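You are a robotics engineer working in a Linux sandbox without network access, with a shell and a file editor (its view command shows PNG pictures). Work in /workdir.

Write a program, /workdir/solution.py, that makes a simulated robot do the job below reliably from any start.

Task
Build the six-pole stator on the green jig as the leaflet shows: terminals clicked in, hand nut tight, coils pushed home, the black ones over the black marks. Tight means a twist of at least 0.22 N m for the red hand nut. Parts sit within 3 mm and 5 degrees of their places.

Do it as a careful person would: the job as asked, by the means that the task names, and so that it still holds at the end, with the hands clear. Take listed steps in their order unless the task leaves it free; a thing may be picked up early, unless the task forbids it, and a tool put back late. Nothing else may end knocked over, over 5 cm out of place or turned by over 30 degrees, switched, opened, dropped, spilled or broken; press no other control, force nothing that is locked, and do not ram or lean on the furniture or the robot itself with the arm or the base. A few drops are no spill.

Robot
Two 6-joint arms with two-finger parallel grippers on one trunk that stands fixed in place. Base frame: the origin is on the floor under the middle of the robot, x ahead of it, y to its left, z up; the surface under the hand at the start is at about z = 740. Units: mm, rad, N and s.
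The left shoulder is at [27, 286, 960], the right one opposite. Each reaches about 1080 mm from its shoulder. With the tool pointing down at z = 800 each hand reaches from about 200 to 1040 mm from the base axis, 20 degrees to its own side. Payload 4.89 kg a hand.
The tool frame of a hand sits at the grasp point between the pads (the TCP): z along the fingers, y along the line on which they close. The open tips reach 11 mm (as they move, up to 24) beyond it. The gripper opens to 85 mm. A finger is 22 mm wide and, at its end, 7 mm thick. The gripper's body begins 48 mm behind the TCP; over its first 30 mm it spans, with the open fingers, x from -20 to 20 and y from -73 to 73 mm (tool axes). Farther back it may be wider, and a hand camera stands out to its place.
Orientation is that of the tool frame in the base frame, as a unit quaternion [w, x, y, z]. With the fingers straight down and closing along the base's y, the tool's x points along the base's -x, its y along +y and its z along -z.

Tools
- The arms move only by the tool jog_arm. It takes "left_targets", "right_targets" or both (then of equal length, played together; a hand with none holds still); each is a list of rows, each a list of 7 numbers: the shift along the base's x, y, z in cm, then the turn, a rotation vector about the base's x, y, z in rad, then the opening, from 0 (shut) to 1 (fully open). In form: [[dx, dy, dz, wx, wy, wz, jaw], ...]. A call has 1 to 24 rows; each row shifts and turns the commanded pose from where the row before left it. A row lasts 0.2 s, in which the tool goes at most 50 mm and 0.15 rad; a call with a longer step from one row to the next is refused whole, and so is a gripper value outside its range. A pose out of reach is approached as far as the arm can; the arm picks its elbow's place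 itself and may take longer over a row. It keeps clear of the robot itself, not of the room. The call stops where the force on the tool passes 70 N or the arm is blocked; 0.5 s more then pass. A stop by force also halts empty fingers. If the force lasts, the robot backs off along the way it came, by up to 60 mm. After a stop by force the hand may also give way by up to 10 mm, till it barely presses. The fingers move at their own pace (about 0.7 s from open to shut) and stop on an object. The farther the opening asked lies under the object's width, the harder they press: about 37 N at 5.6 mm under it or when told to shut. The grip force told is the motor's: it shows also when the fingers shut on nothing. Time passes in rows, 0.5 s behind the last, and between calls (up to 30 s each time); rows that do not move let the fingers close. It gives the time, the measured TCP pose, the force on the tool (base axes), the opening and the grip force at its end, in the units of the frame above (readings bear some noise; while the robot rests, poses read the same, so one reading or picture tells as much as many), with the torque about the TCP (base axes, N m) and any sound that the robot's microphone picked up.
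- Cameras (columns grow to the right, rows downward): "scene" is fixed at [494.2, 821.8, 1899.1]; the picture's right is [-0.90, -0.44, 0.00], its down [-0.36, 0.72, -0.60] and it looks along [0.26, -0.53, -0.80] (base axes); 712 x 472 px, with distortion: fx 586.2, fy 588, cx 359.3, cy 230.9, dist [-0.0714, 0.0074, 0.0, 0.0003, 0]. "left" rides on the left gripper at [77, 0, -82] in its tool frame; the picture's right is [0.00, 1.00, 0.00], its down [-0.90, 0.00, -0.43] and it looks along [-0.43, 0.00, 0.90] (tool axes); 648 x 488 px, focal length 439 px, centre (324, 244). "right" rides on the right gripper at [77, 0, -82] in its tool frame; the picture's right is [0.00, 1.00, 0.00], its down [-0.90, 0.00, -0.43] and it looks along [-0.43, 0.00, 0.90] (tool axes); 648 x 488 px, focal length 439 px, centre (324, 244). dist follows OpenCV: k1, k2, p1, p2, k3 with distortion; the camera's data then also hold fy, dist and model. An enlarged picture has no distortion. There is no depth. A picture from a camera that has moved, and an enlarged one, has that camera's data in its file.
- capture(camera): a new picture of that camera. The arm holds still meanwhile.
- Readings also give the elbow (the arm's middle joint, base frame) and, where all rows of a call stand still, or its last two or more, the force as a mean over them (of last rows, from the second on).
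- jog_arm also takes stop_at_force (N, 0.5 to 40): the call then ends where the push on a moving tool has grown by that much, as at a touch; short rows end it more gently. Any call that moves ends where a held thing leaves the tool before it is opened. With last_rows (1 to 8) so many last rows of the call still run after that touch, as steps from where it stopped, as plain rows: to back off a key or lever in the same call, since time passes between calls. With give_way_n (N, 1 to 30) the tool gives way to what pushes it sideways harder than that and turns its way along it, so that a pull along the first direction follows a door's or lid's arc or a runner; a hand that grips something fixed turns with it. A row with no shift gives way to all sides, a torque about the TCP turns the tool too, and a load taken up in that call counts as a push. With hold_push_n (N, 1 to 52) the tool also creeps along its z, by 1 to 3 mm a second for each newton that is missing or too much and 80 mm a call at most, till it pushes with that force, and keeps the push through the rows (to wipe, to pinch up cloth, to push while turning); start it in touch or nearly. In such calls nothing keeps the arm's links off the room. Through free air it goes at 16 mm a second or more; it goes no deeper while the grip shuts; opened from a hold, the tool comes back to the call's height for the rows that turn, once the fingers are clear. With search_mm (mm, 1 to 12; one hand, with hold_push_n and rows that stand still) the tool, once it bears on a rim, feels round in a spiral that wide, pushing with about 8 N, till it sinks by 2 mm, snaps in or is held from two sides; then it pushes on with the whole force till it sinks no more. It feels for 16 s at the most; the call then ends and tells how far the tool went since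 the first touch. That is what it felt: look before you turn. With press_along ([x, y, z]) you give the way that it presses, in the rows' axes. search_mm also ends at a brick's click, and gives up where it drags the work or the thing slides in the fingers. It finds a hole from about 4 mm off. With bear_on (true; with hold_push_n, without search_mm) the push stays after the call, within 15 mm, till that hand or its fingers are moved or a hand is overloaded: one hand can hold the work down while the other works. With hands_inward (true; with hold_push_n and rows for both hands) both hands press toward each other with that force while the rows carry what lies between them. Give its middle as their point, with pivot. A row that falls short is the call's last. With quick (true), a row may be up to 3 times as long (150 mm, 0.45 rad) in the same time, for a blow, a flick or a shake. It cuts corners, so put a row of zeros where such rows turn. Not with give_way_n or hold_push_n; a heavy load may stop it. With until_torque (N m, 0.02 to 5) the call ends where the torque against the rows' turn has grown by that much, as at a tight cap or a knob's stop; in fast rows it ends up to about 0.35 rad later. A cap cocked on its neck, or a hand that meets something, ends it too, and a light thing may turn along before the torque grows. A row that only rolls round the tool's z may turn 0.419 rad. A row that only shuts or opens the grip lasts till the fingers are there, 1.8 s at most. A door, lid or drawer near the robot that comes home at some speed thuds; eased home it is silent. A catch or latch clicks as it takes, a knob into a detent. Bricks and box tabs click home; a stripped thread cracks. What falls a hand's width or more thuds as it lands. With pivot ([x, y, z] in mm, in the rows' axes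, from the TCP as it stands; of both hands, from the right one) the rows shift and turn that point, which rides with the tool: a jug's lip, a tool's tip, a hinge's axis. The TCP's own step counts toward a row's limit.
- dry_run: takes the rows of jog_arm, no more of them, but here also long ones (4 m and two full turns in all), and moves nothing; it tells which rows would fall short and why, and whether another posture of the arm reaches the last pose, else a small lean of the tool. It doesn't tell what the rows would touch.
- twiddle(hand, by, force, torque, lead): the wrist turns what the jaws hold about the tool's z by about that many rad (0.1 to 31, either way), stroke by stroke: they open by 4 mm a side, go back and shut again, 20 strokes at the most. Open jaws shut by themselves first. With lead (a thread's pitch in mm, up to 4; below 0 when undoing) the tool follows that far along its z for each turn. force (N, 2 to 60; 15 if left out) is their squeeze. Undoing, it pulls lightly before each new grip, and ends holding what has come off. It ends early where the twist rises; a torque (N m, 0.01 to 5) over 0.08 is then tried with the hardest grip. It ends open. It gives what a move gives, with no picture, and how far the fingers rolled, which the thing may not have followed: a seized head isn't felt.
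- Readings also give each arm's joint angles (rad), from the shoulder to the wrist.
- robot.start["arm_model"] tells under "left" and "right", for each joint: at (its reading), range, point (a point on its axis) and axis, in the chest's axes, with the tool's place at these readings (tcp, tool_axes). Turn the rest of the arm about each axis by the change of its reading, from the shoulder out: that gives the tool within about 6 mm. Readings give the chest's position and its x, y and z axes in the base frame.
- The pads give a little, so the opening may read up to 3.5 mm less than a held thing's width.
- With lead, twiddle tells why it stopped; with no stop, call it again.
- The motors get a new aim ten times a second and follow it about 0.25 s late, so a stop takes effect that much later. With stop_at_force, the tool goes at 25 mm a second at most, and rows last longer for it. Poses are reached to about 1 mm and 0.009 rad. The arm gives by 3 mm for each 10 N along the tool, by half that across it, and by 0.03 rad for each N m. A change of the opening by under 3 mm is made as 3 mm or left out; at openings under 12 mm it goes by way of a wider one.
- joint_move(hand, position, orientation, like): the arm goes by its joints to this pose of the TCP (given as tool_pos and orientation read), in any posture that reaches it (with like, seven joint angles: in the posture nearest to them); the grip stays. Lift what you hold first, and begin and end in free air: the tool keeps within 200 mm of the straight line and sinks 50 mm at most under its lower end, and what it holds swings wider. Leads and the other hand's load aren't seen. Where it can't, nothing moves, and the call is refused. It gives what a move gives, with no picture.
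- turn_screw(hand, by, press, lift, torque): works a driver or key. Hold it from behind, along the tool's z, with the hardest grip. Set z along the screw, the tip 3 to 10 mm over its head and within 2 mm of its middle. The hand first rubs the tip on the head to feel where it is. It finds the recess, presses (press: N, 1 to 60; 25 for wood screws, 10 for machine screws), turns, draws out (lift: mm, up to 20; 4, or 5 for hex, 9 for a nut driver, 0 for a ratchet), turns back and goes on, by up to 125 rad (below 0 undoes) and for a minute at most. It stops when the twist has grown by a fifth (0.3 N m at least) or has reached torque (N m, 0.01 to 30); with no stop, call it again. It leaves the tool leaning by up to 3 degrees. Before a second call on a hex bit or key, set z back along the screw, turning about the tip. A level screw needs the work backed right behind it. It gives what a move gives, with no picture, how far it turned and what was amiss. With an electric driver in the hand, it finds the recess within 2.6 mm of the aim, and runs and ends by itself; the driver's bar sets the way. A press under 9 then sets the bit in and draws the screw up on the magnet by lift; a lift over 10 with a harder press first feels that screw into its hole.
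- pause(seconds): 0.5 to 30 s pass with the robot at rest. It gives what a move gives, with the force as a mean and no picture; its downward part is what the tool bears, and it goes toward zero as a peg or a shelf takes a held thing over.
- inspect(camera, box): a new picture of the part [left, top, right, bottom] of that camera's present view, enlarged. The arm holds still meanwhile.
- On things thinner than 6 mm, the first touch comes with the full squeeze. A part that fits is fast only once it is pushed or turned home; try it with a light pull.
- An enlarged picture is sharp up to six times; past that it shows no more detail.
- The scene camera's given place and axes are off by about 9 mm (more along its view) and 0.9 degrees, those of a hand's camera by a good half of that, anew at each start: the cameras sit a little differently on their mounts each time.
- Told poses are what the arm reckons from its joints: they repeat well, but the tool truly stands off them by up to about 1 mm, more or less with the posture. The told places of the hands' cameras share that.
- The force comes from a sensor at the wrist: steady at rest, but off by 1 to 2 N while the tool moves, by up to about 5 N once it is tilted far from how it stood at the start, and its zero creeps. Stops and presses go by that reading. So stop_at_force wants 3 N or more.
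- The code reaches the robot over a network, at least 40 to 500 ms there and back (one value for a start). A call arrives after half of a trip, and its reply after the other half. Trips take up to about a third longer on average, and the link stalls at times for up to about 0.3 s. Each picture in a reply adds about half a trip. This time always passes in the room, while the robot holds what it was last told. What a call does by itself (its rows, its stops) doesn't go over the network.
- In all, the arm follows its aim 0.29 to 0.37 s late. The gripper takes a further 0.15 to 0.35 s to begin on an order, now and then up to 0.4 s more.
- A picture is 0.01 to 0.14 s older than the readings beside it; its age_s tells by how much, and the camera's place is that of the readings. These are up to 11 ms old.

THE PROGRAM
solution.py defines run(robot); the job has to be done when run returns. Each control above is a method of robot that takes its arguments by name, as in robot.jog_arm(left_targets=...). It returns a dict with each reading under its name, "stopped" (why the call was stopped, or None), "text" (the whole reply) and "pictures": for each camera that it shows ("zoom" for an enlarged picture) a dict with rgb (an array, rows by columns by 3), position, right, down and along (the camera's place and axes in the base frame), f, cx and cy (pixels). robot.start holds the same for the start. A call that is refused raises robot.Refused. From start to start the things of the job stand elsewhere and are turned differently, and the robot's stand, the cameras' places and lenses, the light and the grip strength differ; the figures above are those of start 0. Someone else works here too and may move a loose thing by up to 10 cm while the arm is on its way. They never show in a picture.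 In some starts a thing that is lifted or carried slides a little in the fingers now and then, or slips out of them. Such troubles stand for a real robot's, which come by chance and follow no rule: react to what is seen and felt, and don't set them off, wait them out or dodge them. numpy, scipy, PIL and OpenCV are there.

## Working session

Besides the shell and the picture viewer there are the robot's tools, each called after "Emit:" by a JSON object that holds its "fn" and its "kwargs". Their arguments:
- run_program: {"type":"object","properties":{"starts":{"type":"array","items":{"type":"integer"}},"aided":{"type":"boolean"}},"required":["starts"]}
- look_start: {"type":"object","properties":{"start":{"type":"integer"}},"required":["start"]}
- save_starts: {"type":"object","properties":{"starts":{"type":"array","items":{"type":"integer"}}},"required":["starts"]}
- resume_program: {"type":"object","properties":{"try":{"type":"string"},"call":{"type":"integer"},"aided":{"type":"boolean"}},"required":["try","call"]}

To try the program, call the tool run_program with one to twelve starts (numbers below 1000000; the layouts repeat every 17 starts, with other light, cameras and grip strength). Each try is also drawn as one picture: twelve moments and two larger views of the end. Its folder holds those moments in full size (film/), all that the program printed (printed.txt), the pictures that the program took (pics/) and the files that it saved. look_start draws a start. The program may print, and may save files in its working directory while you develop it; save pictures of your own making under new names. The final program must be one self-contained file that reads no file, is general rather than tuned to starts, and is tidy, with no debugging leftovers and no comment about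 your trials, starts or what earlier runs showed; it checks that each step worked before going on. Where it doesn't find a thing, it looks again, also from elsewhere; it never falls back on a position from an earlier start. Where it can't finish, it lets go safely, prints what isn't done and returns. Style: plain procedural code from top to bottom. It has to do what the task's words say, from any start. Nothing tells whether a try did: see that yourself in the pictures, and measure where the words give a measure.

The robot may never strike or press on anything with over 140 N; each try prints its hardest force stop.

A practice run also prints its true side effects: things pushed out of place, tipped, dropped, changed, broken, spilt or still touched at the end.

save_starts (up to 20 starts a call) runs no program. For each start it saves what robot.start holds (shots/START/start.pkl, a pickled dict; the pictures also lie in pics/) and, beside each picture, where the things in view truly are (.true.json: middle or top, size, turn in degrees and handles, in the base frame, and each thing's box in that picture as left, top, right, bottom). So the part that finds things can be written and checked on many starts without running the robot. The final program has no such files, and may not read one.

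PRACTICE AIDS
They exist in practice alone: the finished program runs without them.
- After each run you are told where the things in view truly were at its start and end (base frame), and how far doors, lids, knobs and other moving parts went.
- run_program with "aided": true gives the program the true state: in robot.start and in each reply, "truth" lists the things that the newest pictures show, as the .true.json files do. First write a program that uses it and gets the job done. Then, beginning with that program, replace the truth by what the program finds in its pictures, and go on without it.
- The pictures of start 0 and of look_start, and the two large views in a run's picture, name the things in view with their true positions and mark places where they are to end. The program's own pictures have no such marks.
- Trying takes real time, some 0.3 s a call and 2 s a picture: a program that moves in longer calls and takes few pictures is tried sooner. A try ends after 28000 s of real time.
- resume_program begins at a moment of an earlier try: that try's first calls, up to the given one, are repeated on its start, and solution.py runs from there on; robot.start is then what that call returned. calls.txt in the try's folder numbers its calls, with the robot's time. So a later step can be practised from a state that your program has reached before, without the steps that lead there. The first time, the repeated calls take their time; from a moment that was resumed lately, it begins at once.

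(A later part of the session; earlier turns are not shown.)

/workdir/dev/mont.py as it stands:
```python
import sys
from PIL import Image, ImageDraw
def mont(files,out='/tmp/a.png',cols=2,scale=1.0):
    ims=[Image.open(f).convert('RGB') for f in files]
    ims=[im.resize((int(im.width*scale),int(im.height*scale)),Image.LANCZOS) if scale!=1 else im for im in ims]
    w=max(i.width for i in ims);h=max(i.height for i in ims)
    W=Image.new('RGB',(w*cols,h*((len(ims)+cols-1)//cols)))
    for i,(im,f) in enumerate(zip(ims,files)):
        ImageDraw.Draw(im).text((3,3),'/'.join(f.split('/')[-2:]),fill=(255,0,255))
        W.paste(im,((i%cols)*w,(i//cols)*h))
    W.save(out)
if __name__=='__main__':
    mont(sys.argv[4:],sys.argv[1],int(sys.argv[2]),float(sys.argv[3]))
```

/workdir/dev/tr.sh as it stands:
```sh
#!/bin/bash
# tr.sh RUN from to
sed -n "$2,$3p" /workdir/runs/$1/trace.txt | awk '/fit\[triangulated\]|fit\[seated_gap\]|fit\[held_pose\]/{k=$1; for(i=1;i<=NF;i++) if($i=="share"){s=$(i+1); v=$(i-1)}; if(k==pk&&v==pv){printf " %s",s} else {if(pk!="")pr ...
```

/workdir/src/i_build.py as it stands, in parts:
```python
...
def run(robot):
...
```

```bash
cd /workdir && dev/tr.sh 017_start7 885 1100 190
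```

```text
   fit[held_pose] v201 0.95
   held v201 black coil 0.95 slid [-0.7 -0.2 -0.4] [-0.2 -0.3 -0. ]
  < true_grip [-0.75  0.16 19.48] r[  -0.  -179.7    0.3] cpu0
  #534 right {'sf': 4.0} pos[609.1, -9.9, 774.4] F[1.5, -1.0, -0.2] open 26.8 g28.5 stop=stopped in row 18 (right hand): the force on the tool changed by as much as was asked
  #535 right {} pos[609.1, -9.9, 774.4] F[1.4, -1.0, -0.6] open 39.6 g0.1  
 < set_down None cpu0
 > examine <black coil [609.1  -9.2 755.6] up[0. 0. 1.] s1.01 rise0.00> t=1508.7 call=536
   fit[triangulated] v204 0.93 0.93 0.93 0.93 0.75
 < examine <black coil [608.7  -9.1 754.8] up[-0. -0.  1.] s1.00 rise0.16> cpu3
 < best_move (<left w26.9 o39.9 c0.2 tilt0 tool[609.  -9. 775.] G[ 0.   0.  19.9]>, <left w26.9 o39.9 c0.3 tilt0 tool[819. 246. 807.] G[ 0.   0.  19.9]>) cpu0
 > pick_up <black coil [608.7  -9.1 754.8] up[-0. -0.  1.] s1.00 rise0.16> <left w26.9 o39.9 c0.2 tilt0 tool[609.  -9. 775.] G[ 0.   0.  19.9]> t=1522.4 call=542
  #545 left {'sf': 5.0} pos[609.3, -9.5, 774.5] F[-0.6, 0.0, 0.2] open 40.0 g0.1  
  #546 left {} pos[609.3, -9.5, 774.7] F[-0.4, -0.1, 0.5] open 26.8 g28.6  
  #547 left {'sf': 15.0} pos[609.3, -9.6, 804.0] F[-0.2, -0.6, -0.8] open 26.8 g28.8  
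 < pick_up True cpu0
   fit[held_pose] v206 0.89 0.89
    held v206 black coil 0.89 slid [-0.  -0.  -0.2] [ 0.3 -0.1  0. ]
   < true_grip [-0.03  0.04 19.68] r[   0.1 -179.9   -0.4] cpu0
   #551 left {'sf': 6.0} pos[820.0, 266.7, 807.4] F[-0.5, -0.2, 0.0] open 26.8 g29.2  
   fit[held_pose] v207 0.93 0.93
   held v207 black coil 0.93 slid [ 0.1 -0.  -0.1] [-0.  0.  0.]
   fit[seat_in] pack v207 share 0.99 moved [-0.13 -0.19  0.12] [ 0.  -0.  -0.2]
  < line_up [819.07 238.54 806.9 ] r[127.2 127.2   0.3] cpu0
  #553 left {'sf': 8.0} pos[820.5, 258.2, 807.0] F[2.6, 1.5, -0.5] open 26.8 g28.7 stop=stopped in row 12 (left hand): the force on the tool changed by as much as was asked
   fit[held_pose] v208 0.86 0.87 0.88 0.86 0.86 0.87 0.87 0.65
    held v208 black coil 0.87 slid [-0.  -0.1 -0.2] [ 0.2 -0.1  0. ]
   < true_grip [-0.04  0.06 19.68] r[   0.  -179.9   -0.3] cpu0
   #557 left {'sf': 6.0} pos[819.5, 267.6, 807.9] F[-0.4, -0.1, -0.2] open 26.8 g28.7  
   fit[held_pose] v209 0.92 0.92
   held v209 black coil 0.92 slid [ 0.  0. -0.] [0.1 0.1 0.1]
   fit[seat_in] pack v209 share 1.00 moved [-0.02 -0.52  0.29] [ 0.  -0.  -0.1]
  < line_up [819.14 238.25 807.12] r[127.1 127.2   0.3] cpu1
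  #559 left {'sf': 8.0} pos[820.8, 258.3, 806.5] F[2.6, 1.8, -0.8] open 26.8 g28.4 stop=stopped in row 13 (left hand): the force on the tool changed by as much as was asked
   fit[held_pose] v210 0.89 0.89
    held v210 black coil 0.89 slid [-0.  -0.1 -0.2] [ 0.2 -0.1  0. ]
   < true_grip [-0.04  0.08 19.69] r[   0.  -179.9   -0.3] cpu0
   #563 left {'sf': 6.0} pos[819.8, 267.6, 806.5] F[-0.2, -0.4, -0.1] open 26.8 g28.7  
   fit[held_pose] v211 0.92 0.92
   held v211 black coil 0.92 slid [ 0. -0.  0.] [0.  0.  0.1]
   fit[seat_in] pack v211 share 1.00 moved [-0.11 -0.3   0.3 ] [ 0.   0.  -0.1]
  < line_up [819.05 238.47 807.16] r[127.1 127.3   0.3] cpu0
  #565 left {'sf': 8.0} pos[820.6, 257.7, 806.9] F[-0.4, 1.1, -0.8] open 26.8 g28.5 stop=stopped in row 13 (left hand): the force on the tool changed by as much as was asked
 < slide_in False cpu1
 > set_down black coil <left w26.9 o39.9 c0.0 tilt0 tool[609.  -9. 775.] G[ 0.   0.  19.9]> t=1584.1 call=566
   fit[held_pose] v212 0.86 0.86 0.86 0.86 0.86 0.86 0.85 0.64
   held v212 black coil 0.86 slid [-0.1 -0.  -0.1] [ 0.2 -0.  -0. ]
  < true_grip [-0.13  0.05 19.79] r[  -0.  -180.    -0.3] cpu0
  #569 left {'sf': 4.0} pos[609.9, -9.7, 774.8] F[-0.7, 0.0, 0.0] open 26.8 g28.8  
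  #570 left {} pos[610.0, -9.5, 775.0] F[-0.3, -0.2, -0.1] open 39.6 g0.0  
 < set_down None cpu0
 > examine <black coil [609.1  -9.2 755.6] up[0. 0. 1.] s1.01 rise0.00> t=1597.5 call=571
   fit[triangulated] v215 0.96 0.96 0.96 0.96 0.50
 < examine <black coil [609.2  -9.  754.8] up[-0.  0.  1.] s1.00 rise0.33> cpu3
 < best_move (<left w26.9 o39.9 c0.0 tilt0 tool[609.  -9. 781.] G[ 0.   0.  25.9]>, <left w26.9 o39.9 c0.3 tilt0 tool[819. 246. 813.] G[ 0.   0.  25.9]>) cpu0
 > pick_up <black coil [609.2  -9.  754.8] up[-0.  0.  1.] s1.00 rise0.33> <left w26.9 o39.9 c0.0 tilt0 tool[609.  -9. 781.] G[ 0.   0.  25.9]> t=1604.5 call=576
  #579 left {'sf': 5.0} pos[609.9, -10.1, 779.9] F[-0.8, 0.3, 0.3] open 40.3 g0.1  
  #580 left {} pos[609.9, -10.1, 780.0] F[-0.9, 0.1, 0.7] open 26.8 g29.1  
  #581 left {'sf': 15.0} pos[609.6, -10.8, 810.3] F[-0.8, -0.1, -1.0] open 26.8 g29.0  
 < pick_up True cpu0
   fit[held_pose] v217 0.91 0.91
    held v217 black coil 0.91 slid [-0.2 -0.1 -0.9] [ 0.   0.1 -0.3]
   < true_grip [-0.17  0.11 24.97] r[  0.5 179.9   0.1] cpu0
   #584 left {'sf': 6.0} pos[819.9, 267.4, 812.5] F[-0.7, -0.1, -0.1] open 26.8 g29.0  
   fit[held_pose] v218 0.94 0.94
   held v218 black coil 0.94 slid [-0.  0.  0.] [ 0.  0. -0.]
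   fit[seat_in] pack v218 share 0.96 moved [-0.1  -0.25  0.2 ] [ 0.   0.  -0.1]
  < line_up [819.08 238.69 812.35] r[127.6 126.8  -0.1] cpu0
  #586 left {'sf': 8.0} pos[820.8, 258.5, 812.1] F[1.7, 2.2, -1.1] open 26.8 g28.7 stop=stopped in row 12 (left hand): the force on the tool changed by as much as was asked
   fit[held_pose] v219 0.93 0.93
    held v219 black coil 0.93 slid [-0.2 -0.1 -0.9] [ 0.   0.1 -0.3]
   < true_grip [-0.16  0.14 24.96] r[  0.4 179.9   0. ] cpu0
   #590 left {'sf': 6.0} pos[819.8, 267.8, 811.0] F[-0.7, 0.0, -0.1] open 26.8 g28.6  
   fit[held_pose] v220 0.96 0.96
   held v220 black coil 0.96 slid [ 0. -0. -0.] [ 0. -0. -0.]
   fit[seat_in] pack v220 share 0.98 moved [-0.27 -0.29  0.16] [ 0.   0.  -0.2]
   #592 left {'sf': 6.0} pos[820.0, 266.8, 812.2] F[-1.0, 0.1, -0.4] open 26.8 g28.5  
   fit[held_pose] v221 0.93 0.93
   held v221 black coil 0.93 slid [-0.1 -0.   0.1] [-0.  0.  0.]
   fit[seat_in] pack v221 share 0.99 moved [-0.12 -0.43  0.32] [ 0.   0.  -0.1]
  < line_up [819.11 238.51 812.48] r[127.5 126.9  -0.1] cpu1
  #594 left {'sf': 8.0} pos[820.8, 258.1, 813.2] F[1.3, 2.0, -0.4] open 26.8 g28.8 stop=stopped in row 12 (left hand): the force on the tool changed by as much as was asked
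   fit[held_pose] v222 0.92 0.93
    held v222 black coil 0.93 slid [-0.1 -0.1 -0.9] [-0.   0.1 -0.2]
   < true_grip [-0.14  0.14 24.94] r[  0.3 179.9  -0. ] cpu0
   #598 left {'sf': 6.0} pos[819.8, 267.7, 812.3] F[-1.0, 0.1, -0.2] open 26.8 g28.8  
   fit[held_pose] v223 0.93 0.93
   held v223 black coil 0.93 slid [-0.  0. -0.] [0. 0. 0.]
   fit[seat_in] pack v223 share 1.00 moved [-0.37 -0.38  0.19] [ 0.   0.  -0.1]
  < line_up [818.85 238.52 812.28] r[127.5 126.9  -0.1] cpu0
  #600 left {'sf': 8.0} pos[820.8, 258.1, 812.3] F[-0.9, 1.7, -0.5] open 26.8 g29.3 stop=stopped in row 14 (left hand): the force on the tool changed by as much as was asked
 < slide_in False cpu1
 > set_down black coil <left w26.9 o39.9 c0.0 tilt0 tool[609.  -9. 781.] G[ 0.   0.  25.9]> t=1663.5 call=601
   fit[held_pose] v224 0.89 0.89
   held v224 black coil 0.89 slid [-0.2 -0.1 -0.9] [ 0.1  0.1 -0.1]
  < true_grip [-0.2  0.1 25. ] r[  0.2 179.9   0.1] cpu0
  #604 left {'sf': 4.0} pos[609.6, -10.2, 780.4] F[-0.9, 0.1, 2.1] open 26.8 g28.5  
  #605 left {} pos[609.4, -10.4, 778.9] F[-0.7, 0.0, 0.2] open 39.6 g0.1  
 < set_down None cpu0
 > examine <black coil [609.1  -9.2 755.6] up[0. 0. 1.] s1.01 rise0.00> t=1677.3 call=606
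   fit[triangulated] v227 0.95 0.95 0.95 0.95 0.49
 < examine <black coil [608.6  -9.7 754.8] up[-0. -0.  1.] s1.00 rise0.06> cpu3
 < best_move (<left w26.9 o39.9 c1.0 tilt15 tool[614. -13. 780.] G[ 6.7  0.  25. ]>, <left w26.9 o39.9 c1.3 tilt15 tool[819. 252. 812.] G[ 6.7  0.  25. ]>) cpu0
 > pick_up <black coil [608.6  -9.7 754.8] up[-0. -0.  1.] s1.00 rise0.06> <left w26.9 o39.9 c1.0 tilt15 tool[614. -13. 780.] G[ 6.7  0.  25. ]> t=1684.3 call=611
  #614 left {'sf': 5.0} pos[615.0, -14.0, 779.6] F[-1.2, -0.4, 1.2] open 39.6 g0.1  
  #615 left {} pos[615.1, -14.1, 779.8] F[-1.1, -0.3, 1.6] open 26.8 g28.8  
  #616 left {'sf': 15.0} pos[614.9, -14.2, 809.5] F[-1.4, -0.6, -0.3] open 26.8 g28.2  
 < pick_up True cpu0
   fit[held_pose] v229 0.93 0.93
    held v229 black coil 0.93 slid [-0.3 -0.2 -0.2] [-0.2  0.2 -0.1]
   < true_grip [ 6.4   0.21 24.84] r[  -0.1 -165.2    0.3] cpu0
   #619 left {'sf': 6.0} pos[819.8, 273.9, 812.3] F[-0.3, 0.7, -0.9] open 26.8 g28.8  
   fit[held_pose] v230 0.94 0.94
   held v230 black coil 0.94 slid [ 0.1  0.1 -0.1] [ 0.1 -0.   0.1]
   fit[seat_in] pack v230 share 0.98 moved [ 0.02 -0.63  0.25] [ 0.   0.  -0.1]
  < line_up [818.98 244.58 812.13] r[ 119.3 -119.5   15.6] cpu0
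  #621 left {'sf': 8.0} pos[820.7, 264.4, 812.2] F[2.2, 3.1, -1.9] open 26.8 g28.5 stop=stopped in row 13 (left hand): the force on the tool changed by as much as was asked
   fit[held_pose] v231 0.92 0.92
    held v231 black coil 0.92 slid [-0.3 -0.2 -0.2] [-0.2  0.2 -0.1]
   < true_grip [ 6.39  0.21 24.85] r[  -0.1 -165.2    0.3] cpu0
   #625 left {'sf': 6.0} pos[820.3, 274.4, 812.2] F[-0.3, 0.9, -0.9] open 26.8 g28.6  
   fit[held_pose] v232 0.91 0.91
   held v232 black coil 0.91 slid [ 0.1  0.  -0.1] [ 0.   0.  -0.1]
   fit[seat_in] pack v232 share 0.98 moved [-0.15 -0.46  0.05] [-0.  -0.  -0.1]
  < line_up [818.75 244.75 811.9 ] r[ 119.3 -119.7   15.7] cpu0
  #627 left {'sf': 8.0} pos[820.7, 264.1, 812.2] F[-0.1, 3.0, -1.5] open 26.8 g28.7 stop=stopped in row 13 (left hand): the force on the tool changed by as much as was asked
   fit[held_pose] v233 0.93 0.93
    held v233 black coil 0.93 slid [-0.2 -0.2 -0.2] [-0.2  0.2 -0.1]
   < true_grip [ 6.4   0.22 24.83] r[  -0.1 -165.2    0.3] cpu0
   #631 left {'sf': 6.0} pos[820.5, 273.7, 813.0] F[-0.9, 0.9, -0.9] open 26.8 g28.7  
   fit[held_pose] v234 0.92 0.92
   held v234 black coil 0.92 slid [-0.  0.  0.] [ 0.  0. -0.]
   fit[seat_in] pack v234 share 0.99 moved [-0.16 -0.56  0.04] [ 0.   0.  -0.1]
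   #633 left {'sf': 6.0} pos[819.3, 273.5, 811.6] F[-0.6, 0.7, -0.8] open 26.8 g28.6  
   fit[held_pose] v235 0.94 0.94
   held v235 black coil 0.94 slid [ 0.1  0.  -0.1] [ 0.1 -0.2  0.1]
   fit[seat_in] pack v235 share 0.99 moved [ 0.04 -0.26 -0.01] [-0.   0.  -0.1]
  < line_up [818.95 244.96 811.89] r[ 119.3 -119.4   15.6] cpu1
  #635 left {'sf': 8.0} pos[820.9, 264.3, 811.7] F[-0.3, 2.9, -0.9] open 26.8 g28.8 stop=stopped in row 13 (left hand): the force on the tool changed by as much as was asked
 < slide_in False cpu1
 > set_down black coil <left w26.9 o39.9 c1.0 tilt15 tool[615. -13. 781.] G[ 6.7  0.  25. ]> t=1744.1 call=636
   fit[held_pose] v236 0.89 0.89
   held v236 black coil 0.89 slid [-0.3 -0.2 -0.2] [-0.2  0.3 -0.2]
```

```bash
cd /workdir && python3 dev/mont.py /tmp/m.png 2 1.0 runs/017_start7/ov/{207,208,233,234}.jpg; dev/tr.sh 017_start7 835 884 190 | tail -32
```

```text
   fit[held_pose] v191 0.95 0.95
    held v191 black coil 0.95 slid [ 0.3 -0.2 -1.1] [-0.1 -0.2 -0.2]
   < true_grip [-4.58  0.16 18.2 ] r[  0.4 165.2  -0.1] cpu0
   #503 left {'sf': 6.0} pos[819.9, 128.6, 804.7] F[-0.9, -0.4, 1.0] open 26.8 g28.9  
   fit[held_pose] v192 0.97 0.96
   held v192 black coil 0.97 slid [ 0.1  0.  -0.1] [-0. -0.  0.]
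   fit[seat_in] pack v192 share 0.93 moved [-0.26 -0.64  0.01] [-0.   0.  -0.2]
  < line_up [818.6  157.6  805.32] r[-119.   119.7   15.4] cpu0
  #505 left {'sf': 8.0} pos[819.3, 149.8, 804.6] F[-3.3, -1.5, 0.8] open 26.8 g28.7  
 < slide_in True cpu0
 #506 left {} pos[819.6, 150.0, 805.0] F[-0.8, -0.6, 0.7] open 39.6 g0.0  
 > press_home <step black coil [38.  0.  7.]> 7.00 t=1430.0 call=507
  #510 left {'sf': 32.0} pos[819.0, 141.0, 807.9] F[0.1, -2.1, -0.3] open 15.7 g0.1 stop=stopped in row 24 (left hand): the force on the tool changed by as much as was asked
 < press_home left cpu0
   fit[seat_in] pack v193 share 0.92 moved [-0.55 -0.62  0.1 ] [ 0.  -0.  -0.1]
   fit[seated_gap] v193 0.90 0.90 0.54 0.29
  < seated_gap (-0.10, 0.01) cpu0
 < finish True cpu0
< do_step True cpu4
> do_step <step black coil [-38.   0.   7.]> t=1446.9 call=513
 > examine <black coil [897.1 -76.9 754.8] up[ 0. -0.  1.] s0.85 rise0.00> t=1464.1 call=520
   fit[triangulated] v199 0.95 0.95 0.95 0.95 0.61
 < examine <black coil [897.3 -77.5 754.8] up[ 0. -0.  1.] s1.00 rise0.11> cpu3
  < best_move (<right w26.9 o39.9 c0.8 tilt0 tool[897. -77. 775.] G[ 0.   0.  19.9]>, <right w26.9 o39.9 c0.0 tilt0 tool[609.  -9. 775.] G[ 0.   0.  19.9]>) cpu0
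 < best_shift (<right w26.9 o39.9 c0.8 tilt0 tool[897. -77. 775.] G[ 0.   0.  19.9]>, <right w26.9 o39.9 c0.0 tilt0 tool[609.  -9. 775.] G[ 0.   0.  19.9]>) cpu0
 > pick_up <black coil [897.3 -77.5 754.8] up[ 0. -0.  1.] s1.00 rise0.11> <right w26.9 o39.9 c0.8 tilt0 tool[897. -77. 775.] G[ 0.   0.  19.9]> t=1479.4 call=526
  #529 right {'sf': 5.0} pos[897.9, -78.5, 773.7] F[1.7, -0.9, -0.8] open 40.0 g0.0  
  #530 right {} pos[897.9, -78.5, 774.0] F[1.9, -0.6, -0.6] open 26.8 g29.0  
  #531 right {'sf': 15.0} pos[897.9, -78.3, 803.9] F[0.8, -0.6, -2.1] open 26.8 g29.5  
 < pick_up True cpu0
 > set_down black coil <right w26.9 o39.9 c0.0 tilt0 tool[609.  -9. 775.] G[ 0.   0.  19.9]> t=1496.6 call=531
   fit[held_pose] v201 0.58
```

View /tmp/m.png

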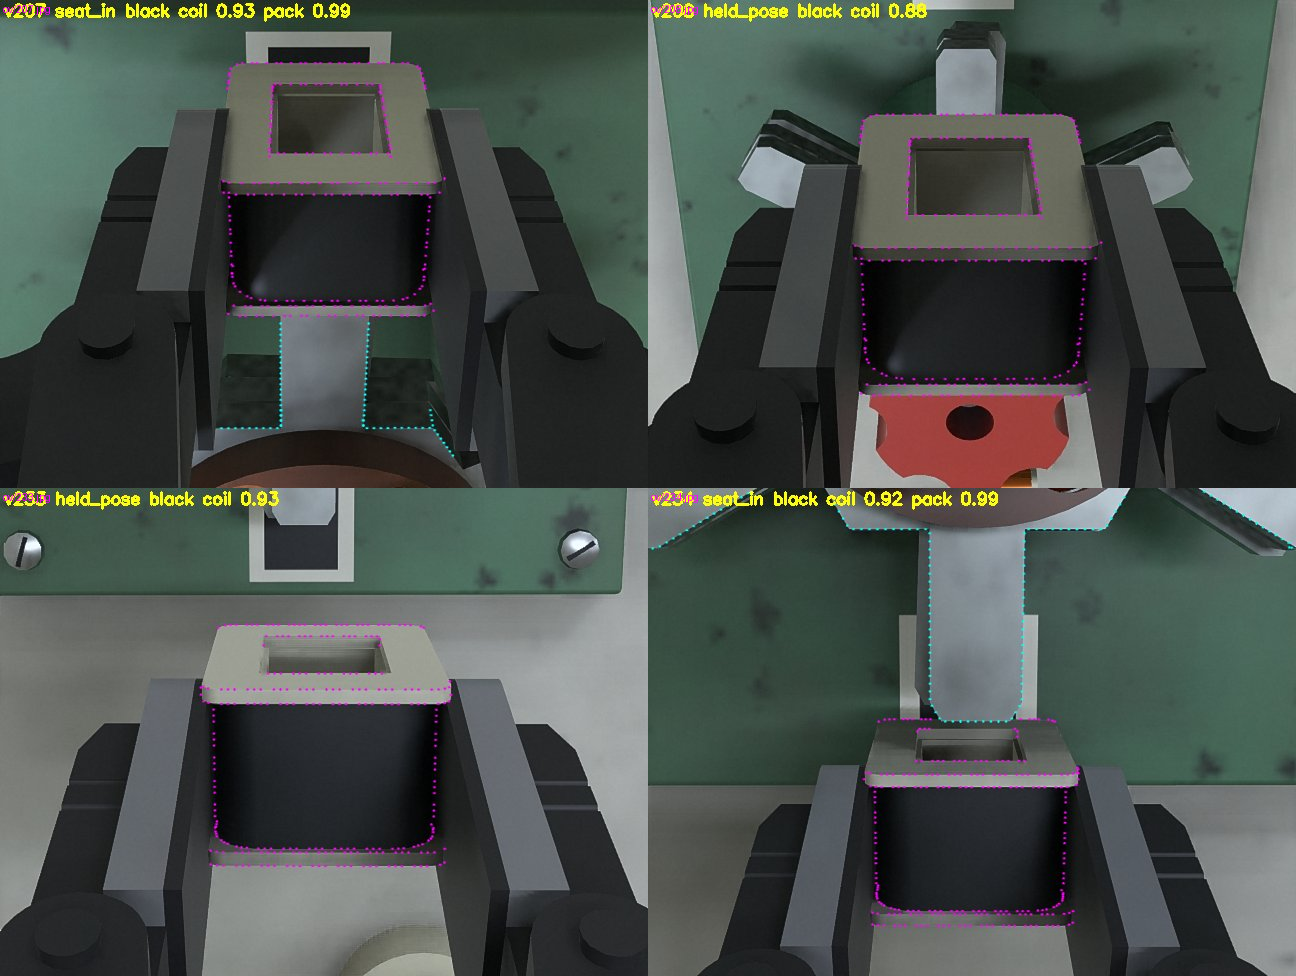

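```bash
cd /workdir && dev/tr.sh 017_start8 668 830 190 | grep -v "fit\["
```

```text
    held v169 collar 0.95 slid [-0.9 -0.1 -0.3] [-0.  -0.3  0.1]
   < true_grip [-0.87  0.09 33.26] r[   0.2 -179.7    0.1] cpu0
   #464 left {'sf': 6.0} pos[770.0, 99.9, 872.3] F[0.4, 0.1, 0.6] open 31.2 g21.5  
   held v170 collar 0.93 slid [ 0. -0.  0.] [-0.  -0.   0.1]
  < line_up [770.08 101.79 834.26] r[ -23.1 -178.2    0.1] cpu0
  #466 left {'sf': 8.0} pos[769.1, 100.4, 844.1] F[0.2, 0.2, 0.4] open 31.2 g21.3  
  #467 left {'sf': 8.0} pos[768.9, 100.4, 839.5] F[0.2, 0.6, -0.1] open 31.2 g21.6  
 < slide_in True cpu0
 #468 left {} pos[768.9, 100.4, 839.5] F[0.2, 0.6, 0.3] open 45.1 g0.1  
  < seated_gap (-0.19, 0.01) cpu1
 < finish True cpu1
< do_step True cpu11
> do_step <step nut [ 0.  0. 40.]> t=1238.3 call=470
 > examine <nut [886.   28.6 751.4] up[ 0. -0.  1.] s0.94 rise0.00> t=1253.6 call=476
 < examine <nut [885.8  28.5 751.6] up[-0.  0.  1.] s1.00 rise0.17> cpu3
  < best_move (<left w35.4 o48.4 c1.0 tilt0 tool[883.  32. 773.] G[-2.5  4.3 32.2]>, <left w35.4 o48.4 c0.0 tilt0 tool[587.  14. 774.] G[-2.5  4.3 32.2]>) cpu1
 < best_shift (<left w35.4 o48.4 c1.0 tilt0 tool[883.  32. 773.] G[-2.5  4.3 32.2]>, <left w35.4 o48.4 c0.0 tilt0 tool[587.  14. 774.] G[-2.5  4.3 32.2]>) cpu1
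 > pick_up <nut [885.8  28.5 751.6] up[-0.  0.  1.] s1.00 rise0.17> <left w35.4 o48.4 c1.0 tilt0 tool[883.  32. 773.] G[-2.5  4.3 32.2]> t=1265.3 call=481
  #484 left {'sf': 5.0} pos[882.1, 31.3, 772.9] F[0.2, 0.8, 0.5] open 48.5 g0.0  
  #485 left {} pos[882.1, 31.3, 773.0] F[0.1, 0.5, 0.4] open 31.9 g21.7  
  #486 left {'sf': 15.0} pos[882.1, 31.0, 802.9] F[0.2, 0.4, -0.1] open 31.9 g22.3  
 < pick_up True cpu0
 > set_down nut <left w35.4 o48.4 c0.0 tilt0 tool[587.  14. 774.] G[-2.5  4.3 32.2]> t=1282.9 call=486
  #487 left {} pos[585.9, 12.8, 803.4] F[-0.2, 0.3, 0.7] open 0.0 g17.8 stop=stopped in row 16 (left hand): the held thing left the tool
  #488 pause right {'seconds': 1.0} pos[428.8, -480.8, 1011.1] F[0.7, 2.2, -0.5] open 44.9 g0.0  
 < set_down None cpu0
 > search nut [586.59  13.96 783.84] t=1289.2 call=488
  > examine <nut [534.4  43.  751.6] up[ 0.  0. -1.] s0.66 rise0.00> t=1291.6 call=490
  < examine <nut [534.5  43.  751.6] up[ 0. -0. -1.] s1.00 rise0.43> cpu3
 < search <nut [534.5  43.  751.6] up[ 0. -0. -1.] s1.00 rise0.43> cpu4
  < best_move (<left w35.4 o48.4 c0.0 tilt0 tool[535.  43. 766.] G[ 0.  -0.  -4.2]>, <left w35.4 o48.4 c0.0 tilt0 tool[591.  11. 767.] G[ 0.  -0.  -4.2]>) cpu0
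 < best_shift (<left w35.4 o48.4 c0.0 tilt0 tool[535.  43. 766.] G[ 0.  -0.  -4.2]>, <left w35.4 o48.4 c0.0 tilt0 tool[591.  11. 767.] G[ 0.  -0.  -4.2]>) cpu1
 > pick_up <nut [534.5  43.  751.6] up[ 0. -0. -1.] s1.00 rise0.43> <left w35.4 o48.4 c0.0 tilt0 tool[535.  43. 766.] G[ 0.  -0.  -4.2]> t=1300.5 call=495
 < pick_up False cpu0
 > search nut [534.51  43.03 751.56] t=1307.9 call=497
  > examine <nut [605.6  70.8 751.6] up[ 0. -0. -1.] s0.91 rise0.00> t=1310.9 call=499
  < examine <nut [605.1  70.7 751.6] up[ 0. -0. -1.] s1.00 rise0.04> cpu4
 < search <nut [605.1  70.7 751.6] up[ 0. -0. -1.] s1.00 rise0.04> cpu5
  < best_move (<left w35.4 o48.4 c0.1 tilt0 tool[605.  71. 766.] G[ 0.  -0.  -4.2]>, <left w35.4 o48.4 c0.0 tilt0 tool[591.  11. 767.] G[ 0.  -0.  -4.2]>) cpu0
 < best_shift (<left w35.4 o48.4 c0.1 tilt0 tool[605.  71. 766.] G[ 0.  -0.  -4.2]>, <left w35.4 o48.4 c0.0 tilt0 tool[591.  11. 767.] G[ 0.  -0.  -4.2]>) cpu2
 > pick_up <nut [605.1  70.7 751.6] up[ 0. -0. -1.] s1.00 rise0.04> <left w35.4 o48.4 c0.1 tilt0 tool[605.  71. 766.] G[ 0.  -0.  -4.2]> t=1320.0 call=504
  #507 left {'sf': 5.0} pos[605.0, 68.7, 765.5] F[0.1, 0.1, 0.0] open 48.0 g0.0  
  #508 left {} pos[605.1, 68.7, 765.5] F[0.1, 0.0, 0.0] open 31.9 g22.2  
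  #509 left {'sf': 15.0} pos[605.3, 68.8, 795.5] F[-0.9, 0.3, 0.1] open 31.9 g21.8  
 < pick_up True cpu0
 > set_down nut <left w35.4 o48.4 c0.0 tilt0 tool[591.  11. 767.] G[ 0.  -0.  -4.2]> t=1339.0 call=509
   held v189 nut 0.67 slid [ 0.5 -0.1 -0.6] [-0.1  0.2 -0. ]
  < true_grip [-0.16  0.53 -3.61] r[  0.   -0.3 -60. ] cpu2
  #512 left {'sf': 4.0} pos[591.0, 9.6, 765.9] F[0.2, 0.9, 0.3] open 31.9 g22.1  
  #513 left {} pos[591.1, 9.7, 766.0] F[0.2, 0.6, 0.6] open 48.5 g0.0  
 < set_down None cpu2
 > examine <nut [590.9  11.4 752.4] up[-0.  0. -1.] s1.01 rise0.00> t=1352.3 call=514
 < examine <nut [591.2  11.3 751.6] up[ 0.  0. -1.] s1.00 rise0.08> cpu4
  < best_move (<left w35.4 o48.4 c0.0 tilt0 tool[591.  11. 766.] G[ 0.  -0.  -4.2]>, <left w35.4 o48.4 c0.0 tilt0 tool[591.  11. 767.] G[ 0.  -0.  -4.2]>) cpu0
 < best_shift (<left w35.4 o48.4 c0.0 tilt0 tool[591.  11. 766.] G[ 0.  -0.  -4.2]>, <left w35.4 o48.4 c0.0 tilt0 tool[591.  11. 767.] G[ 0.  -0.  -4.2]>) cpu1
 > pick_up <nut [591.2  11.3 751.6] up[ 0.  0. -1.] s1.00 rise0.08> <left w35.4 o48.4 c0.0 tilt0 tool[591.  11. 766.] G[ 0.  -0.  -4.2]> t=1360.4 call=519
  #522 left {'sf': 5.0} pos[591.0, 9.9, 765.7] F[-0.2, 0.7, 0.8] open 48.5 g0.0  
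  #523 left {} pos[591.1, 9.9, 765.8] F[-0.2, 0.6, 0.8] open 31.9 g21.3  
  #524 left {'sf': 15.0} pos[590.5, 10.4, 795.6] F[-0.1, 0.4, -0.6] open 31.9 g21.5  
 < pick_up True cpu0
 > set_down nut <left w35.4 o48.4 c0.0 tilt0 tool[591.  11. 767.] G[ 0.  -0.  -4.2]> t=1378.0 call=524
```

```bash
cd /workdir && for n in 135 155 564 808 858 942 979 988 989; do sed -n "${n}p" runs/017_start14/trace.txt | cut -c1-700; done; sed -n 624p runs/017_start8/trace.txt | cut -c1-600;  dev/tr.sh 017_start14 128 160 200 | grep -v "fit\["; dev/tr.sh 017_start14 552 570 200 | grep -v "fit\["
```

```text
  #124 jog_arm left {} pos[616.8, -60.1, 775.0] F[0.5, -0.8, 8.3] M[-0.05, 0.05, 0.02] open 0.0 g21.7 stop=stopped in row 1 (left hand): the held thing left the tool; the commanded pose is now the measured one stopped in row 1 (left hand): the held thing left the tool; the commanded pose is now the measured one
  #143 jog_arm left {} pos[610.4, -55.2, 775.6] F[0.7, 0.7, 1.1] M[-0.1, 0.03, 0.02] open 0.0 g20.8 stop=stopped in row 1 (left hand): the force on the tool passed its limit at 70 N (the readings are from after the stop); the commanded pose is now the measured one stops so far: 1, the hardest at 70 N | stopped in row 1 (left hand): the force on the tool passed its limit at 70 N (the readings are from after the stop); the commanded pose is now the measured one
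   #371 jog_arm left {} pos[836.4, 93.6, 890.1] F[0.8, -0.1, 0.4] M[0.01, 0.1, 0.04] open 55.3 g30.8 stop=None left hand out of reach, approached as far as the arm can: row 3 (row 3: joint 3 at its end (1 is at the shoulder); short by 12.0 mm and 0.0 rad) | stops so far: 1, the hardest at 70 N
  #487 jog_arm left {} pos[676.9, 8.2, 911.8] F[0.7, 0.1, 0.8] M[-0.03, 0.03, 0.12] open 85.0 g0.0 stop=None left hand out of reach, approached as far as the arm can: row 24 (row 24: joint 3 at its end (1 is at the shoulder); short by 23.0 mm and 0.122 rad) | stops so far: 1, the hardest at 70 N
   #507 jog_arm left {} pos[672.9, -8.3, 856.6] F[-0.1, 0.0, -0.2] M[0.06, -0.02, 0.01] open 85.0 g0.0 stop=None left hand out of reach, approached as far as the arm can: row 1 (row 1: joint 3 at its end (1 is at the shoulder); short by 10.0 mm and 0.0 rad) | stops so far: 1, the hardest at 70 N
  #556 jog_arm left {} pos[642.1, -36.9, 901.3] F[0.9, 0.8, 0.7] M[-0.11, 0.05, 0.14] open 22.0 g0.0 stop=None left hand out of reach, approached as far as the arm can: row 15 (row 15: joint 3 at its end (1 is at the shoulder); short by 21.0 mm and 0.052 rad) | stops so far: 1, the hardest at 70 N
  #576 jog_arm left {} pos[629.8, -56.2, 899.2] F[0.5, 1.0, 0.5] M[-0.13, 0.03, 0.11] open 8.8 g31.6 stop=None left hand out of reach, approached as far as the arm can: row 6 (row 6: joint 3 at its end (1 is at the shoulder); short by 4.0 mm and 0.052 rad) | stops so far: 1, the hardest at 70 N
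  #579 jog_arm right {} pos[504.1, -10.1, 900.9] F[0.5, 0.9, 1.2] M[-0.13, 0.09, -0.04] open 85.0 g0.0 stop=None right hand out of reach, approached as far as the arm can: row 13 (row 13: the arm would meet the other arm; short by 7.0 mm and 0.017 rad) | stops so far: 1, the hardest at 70 N
  #580 jog_arm right {} pos[504.8, -10.0, 900.9] F[0.8, 0.5, 1.2] M[-0.12, 0.12, -0.03] open 85.0 g0.1 stop=None right hand out of reach, approached as far as the arm can: row 2 (row 2: the arm would meet the other arm; short by 1.0 mm and 0.122 rad) | stops so far: 1, the hardest at 70 N
 #430 jog_arm right {} pos[798.2, 109.2, 898.8] F[0.7, 1.0, -1.0] M[-0.15, 0.06, -0.07] open 31.7 g21.7 stop=None right hand out of reach, approached as far as the arm can: row 12 (row 12: joint 3 at its end (1 is at the shoulder); short by 26.0 mm and 0.035 rad)
  < stray_on_work <pack [616.  -56.3 750.6] up[-0.14 -0.05  0.99] s1.00 rise0.48> cpu66
 < search <pack [616.  -56.3 750.6] up[-0.14 -0.05  0.99] s1.00 rise0.48> cpu66
 < best_move (<left w64.6 o77.6 c0.8 tilt8 tool[616. -59. 767.] G[ 0.   0.  19.1]>, <left w64.6 o77.6 c0.4 tilt0 tool[671.  49. 807.] G[ 0.   0.  19.1]>) cpu0
 ! plan <pack [616.  -56.3 750.6] up[-0.14 -0.05  0.99] s1.00 rise0.48> rel [ -55. -106.  -30.] build pl/0120.pkl
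 > pick_up <pack [616.  -56.3 750.6] up[-0.14 -0.05  0.99] s1.00 rise0.48> <left w64.6 o77.6 c0.8 tilt8 tool[616. -59. 767.] G[ 0.   0.  19.1]> t=324.0 call=120
  #123 left {'sf': 5.0} pos[615.6, -58.7, 767.2] F[0.3, 0.3, 0.7] open 78.4 g0.1  
  #124 left {} pos[616.8, -60.1, 775.0] F[0.5, -0.8, 8.3] open 0.0 g21.7 stop=stopped in row 1 (left hand): the held thing left the tool
  #125 pause right {'seconds': 1.0} pos[429.3, -479.1, 1010.8] F[0.2, 0.2, 0.0] open 85.0 g0.0  
  #126 left {} pos[616.6, -60.2, 774.8] F[-0.3, 0.7, -0.5] open 77.7 g0.0  
 < pick_up False cpu0
 > search pack [617.71 -57.37 755.54] t=343.7 call=127
  > stray_on_work pack t=343.7 call=127
   strays 51 [array([ -61., -101.,  -30.]), array([ -55., -100.,  -17.]), array([-71., -91., -30.])]
   > examine <pack [610.  -51.3 750.9] up[0.03 0.15 0.99] s0.00 rise0.00> t=360.2 call=134
   < examine <pack [610.2 -51.2 751.1] up[-0.15 -0.04  0.99] s1.00 rise0.01> cpu3
  < stray_on_work <pack [610.2 -51.2 751.1] up[-0.15 -0.04  0.99] s1.00 rise0.01> cpu64
 < search <pack [610.2 -51.2 751.1] up[-0.15 -0.04  0.99] s1.00 rise0.01> cpu64
 < best_move (<left w64.6 o77.6 c0.8 tilt9 tool[610. -54. 768.] G[ 0.   0.  19.1]>, <left w64.6 o77.6 c0.4 tilt0 tool[671.  49. 807.] G[ 0.   0.  19.1]>) cpu0
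 ! plan <pack [610.2 -51.2 751.1] up[-0.15 -0.04  0.99] s1.00 rise0.01> rel [ -61. -101.  -30.] build pl/0139.pkl
 > pick_up <pack [610.2 -51.2 751.1] up[-0.15 -0.04  0.99] s1.00 rise0.01> <left w64.6 o77.6 c0.8 tilt9 tool[610. -54. 768.] G[ 0.   0.  19.1]> t=399.5 call=139
  #142 left {'sf': 5.0} pos[609.6, -53.2, 767.1] F[0.6, 0.6, 0.9] open 78.4 g0.0  
  #143 left {} pos[610.4, -55.2, 775.6] F[0.7, 0.7, 1.1] open 0.0 g20.8 stop=stopped in row 1 (left hand): the force on the tool passed its limit at 70 N (the readings are from after the stop)
  #144 left {} pos[610.8, -55.6, 774.9] F[0.4, 0.7, 0.7] open 77.7 g0.0  stops so far: 1, the hardest at 70 N
  #145 left {} pos[610.7, -55.5, 804.4] F[-0.2, 0.3, 0.1] open 77.7 g0.0  stops so far: 1, the hardest at 70 N
 < pick_up False cpu0
 > search pack [611.08 -52.58 755.96] t=416.6 call=145
  > stray_on_work pack t=416.6 call=145
  < examine <plate [836.   95.6 756. ] up[-0.26 -0.01  0.96] s1.00 rise0.00> cpu6
 < search <plate [836.   95.6 756. ] up[-0.26 -0.01  0.96] s1.00 rise0.00> cpu9
 < best_move (<left w55.0 o68.0 c2.8 tilt15 tool[840.  92. 774.] G[ 0.   0.  21.2]>, <left w55.0 o68.0 c1.1 tilt0 tool[671.  49. 816.] G[ 0.   0.  21.2]>) cpu0
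 > pick_up <plate [836.   95.6 756. ] up[-0.26 -0.01  0.96] s1.00 rise0.00> <left w55.0 o68.0 c2.8 tilt15 tool[840.  92. 774.] G[ 0.   0.  21.2]> t=996.8 call=365
  #366 left {} pos[836.3, 93.5, 803.1] F[0.0, 0.9, 0.9] open 67.9 g0.0  stops so far: 1, the hardest at 70 N
  #368 left {'sf': 5.0} pos[838.7, 92.6, 773.2] F[0.8, 0.6, 0.3] open 67.9 g0.0  stops so far: 1, the hardest at 70 N
  #369 left {} pos[838.8, 92.7, 773.3] F[0.7, 0.8, 0.4] open 55.3 g30.9  stops so far: 1, the hardest at 70 N
  #370 left {'sf': 15.0} pos[838.9, 92.6, 803.0] F[0.2, 0.6, 0.1] open 55.3 g31.3  stops so far: 1, the hardest at 70 N
 < pick_up True cpu0
   #371 left {} pos[836.4, 93.6, 890.1] F[0.8, -0.1, 0.4] open 55.3 g30.8  left hand out of reach, approached as far as the arm can: row 3 (row 3: joint 3 at its end (1 is at the shoulder); short by 1
  < line_up None cpu0
 < slide_in False cpu0
 > set_down plate <left w55.0 o68.0 c0.0 tilt0 tool[ 521. -101.  763.] G[ 0.   0.  21.2]> t=1016.6 call=371
  #372 left {} pos[520.5, -100.5, 793.0] F[-0.5, -0.9, 0.5] open 55.3 g31.3  stops so far: 1, the hardest at 70 N
```

```bash
cd /workdir && sed -n 120,176p runs/017_start14/trace.txt | grep -E "fit\[pick|fit\[last|triang" | awk '{print $1,$2,$3,$5}' | uniq -w 30; ls runs/017_start14/ov | sed -n 1,30p | tr '\n' ' '; python3 - <<'P'
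import glob
f=sorted([f for f in glob.glob('/workdir/runs/017_start14/pics/*.png') if not f.split('/')[-1].startswith('000')],key=lambda f:int(f.split('/')[-1].split('_')[0]))
import subprocess
subprocess.run(['python3','dev/mont.py','/tmp/m.png','3','0.75',f[48],f[49],f[50],f[55],f[56],f[57]])
P
grep -c snap runs/017_start11/trace.txt; grep snap runs/017_start11/trace.txt | cut -c1-150
```

```text
fit[triangulated] pack v49 0.89
fit[triangulated] pack v56 0.89
fit[triangulated] pack v63 0.88
fit[triangulated] pack v63 0.42
027.jpg 028.jpg 030.jpg 031.jpg 032.jpg 037.jpg 038.jpg 040.jpg 041.jpg 042.jpg 043.jpg 048.jpg 049.jpg 055.jpg 056.jpg 062.jpg 063.jpg 065.jpg 066.jpg 067.jpg 072.jpg 073.jpg 075.jpg 076.jpg 077.jpg 082.jpg 083.jpg 085.jpg 086.jpg 087.jpg 0
```

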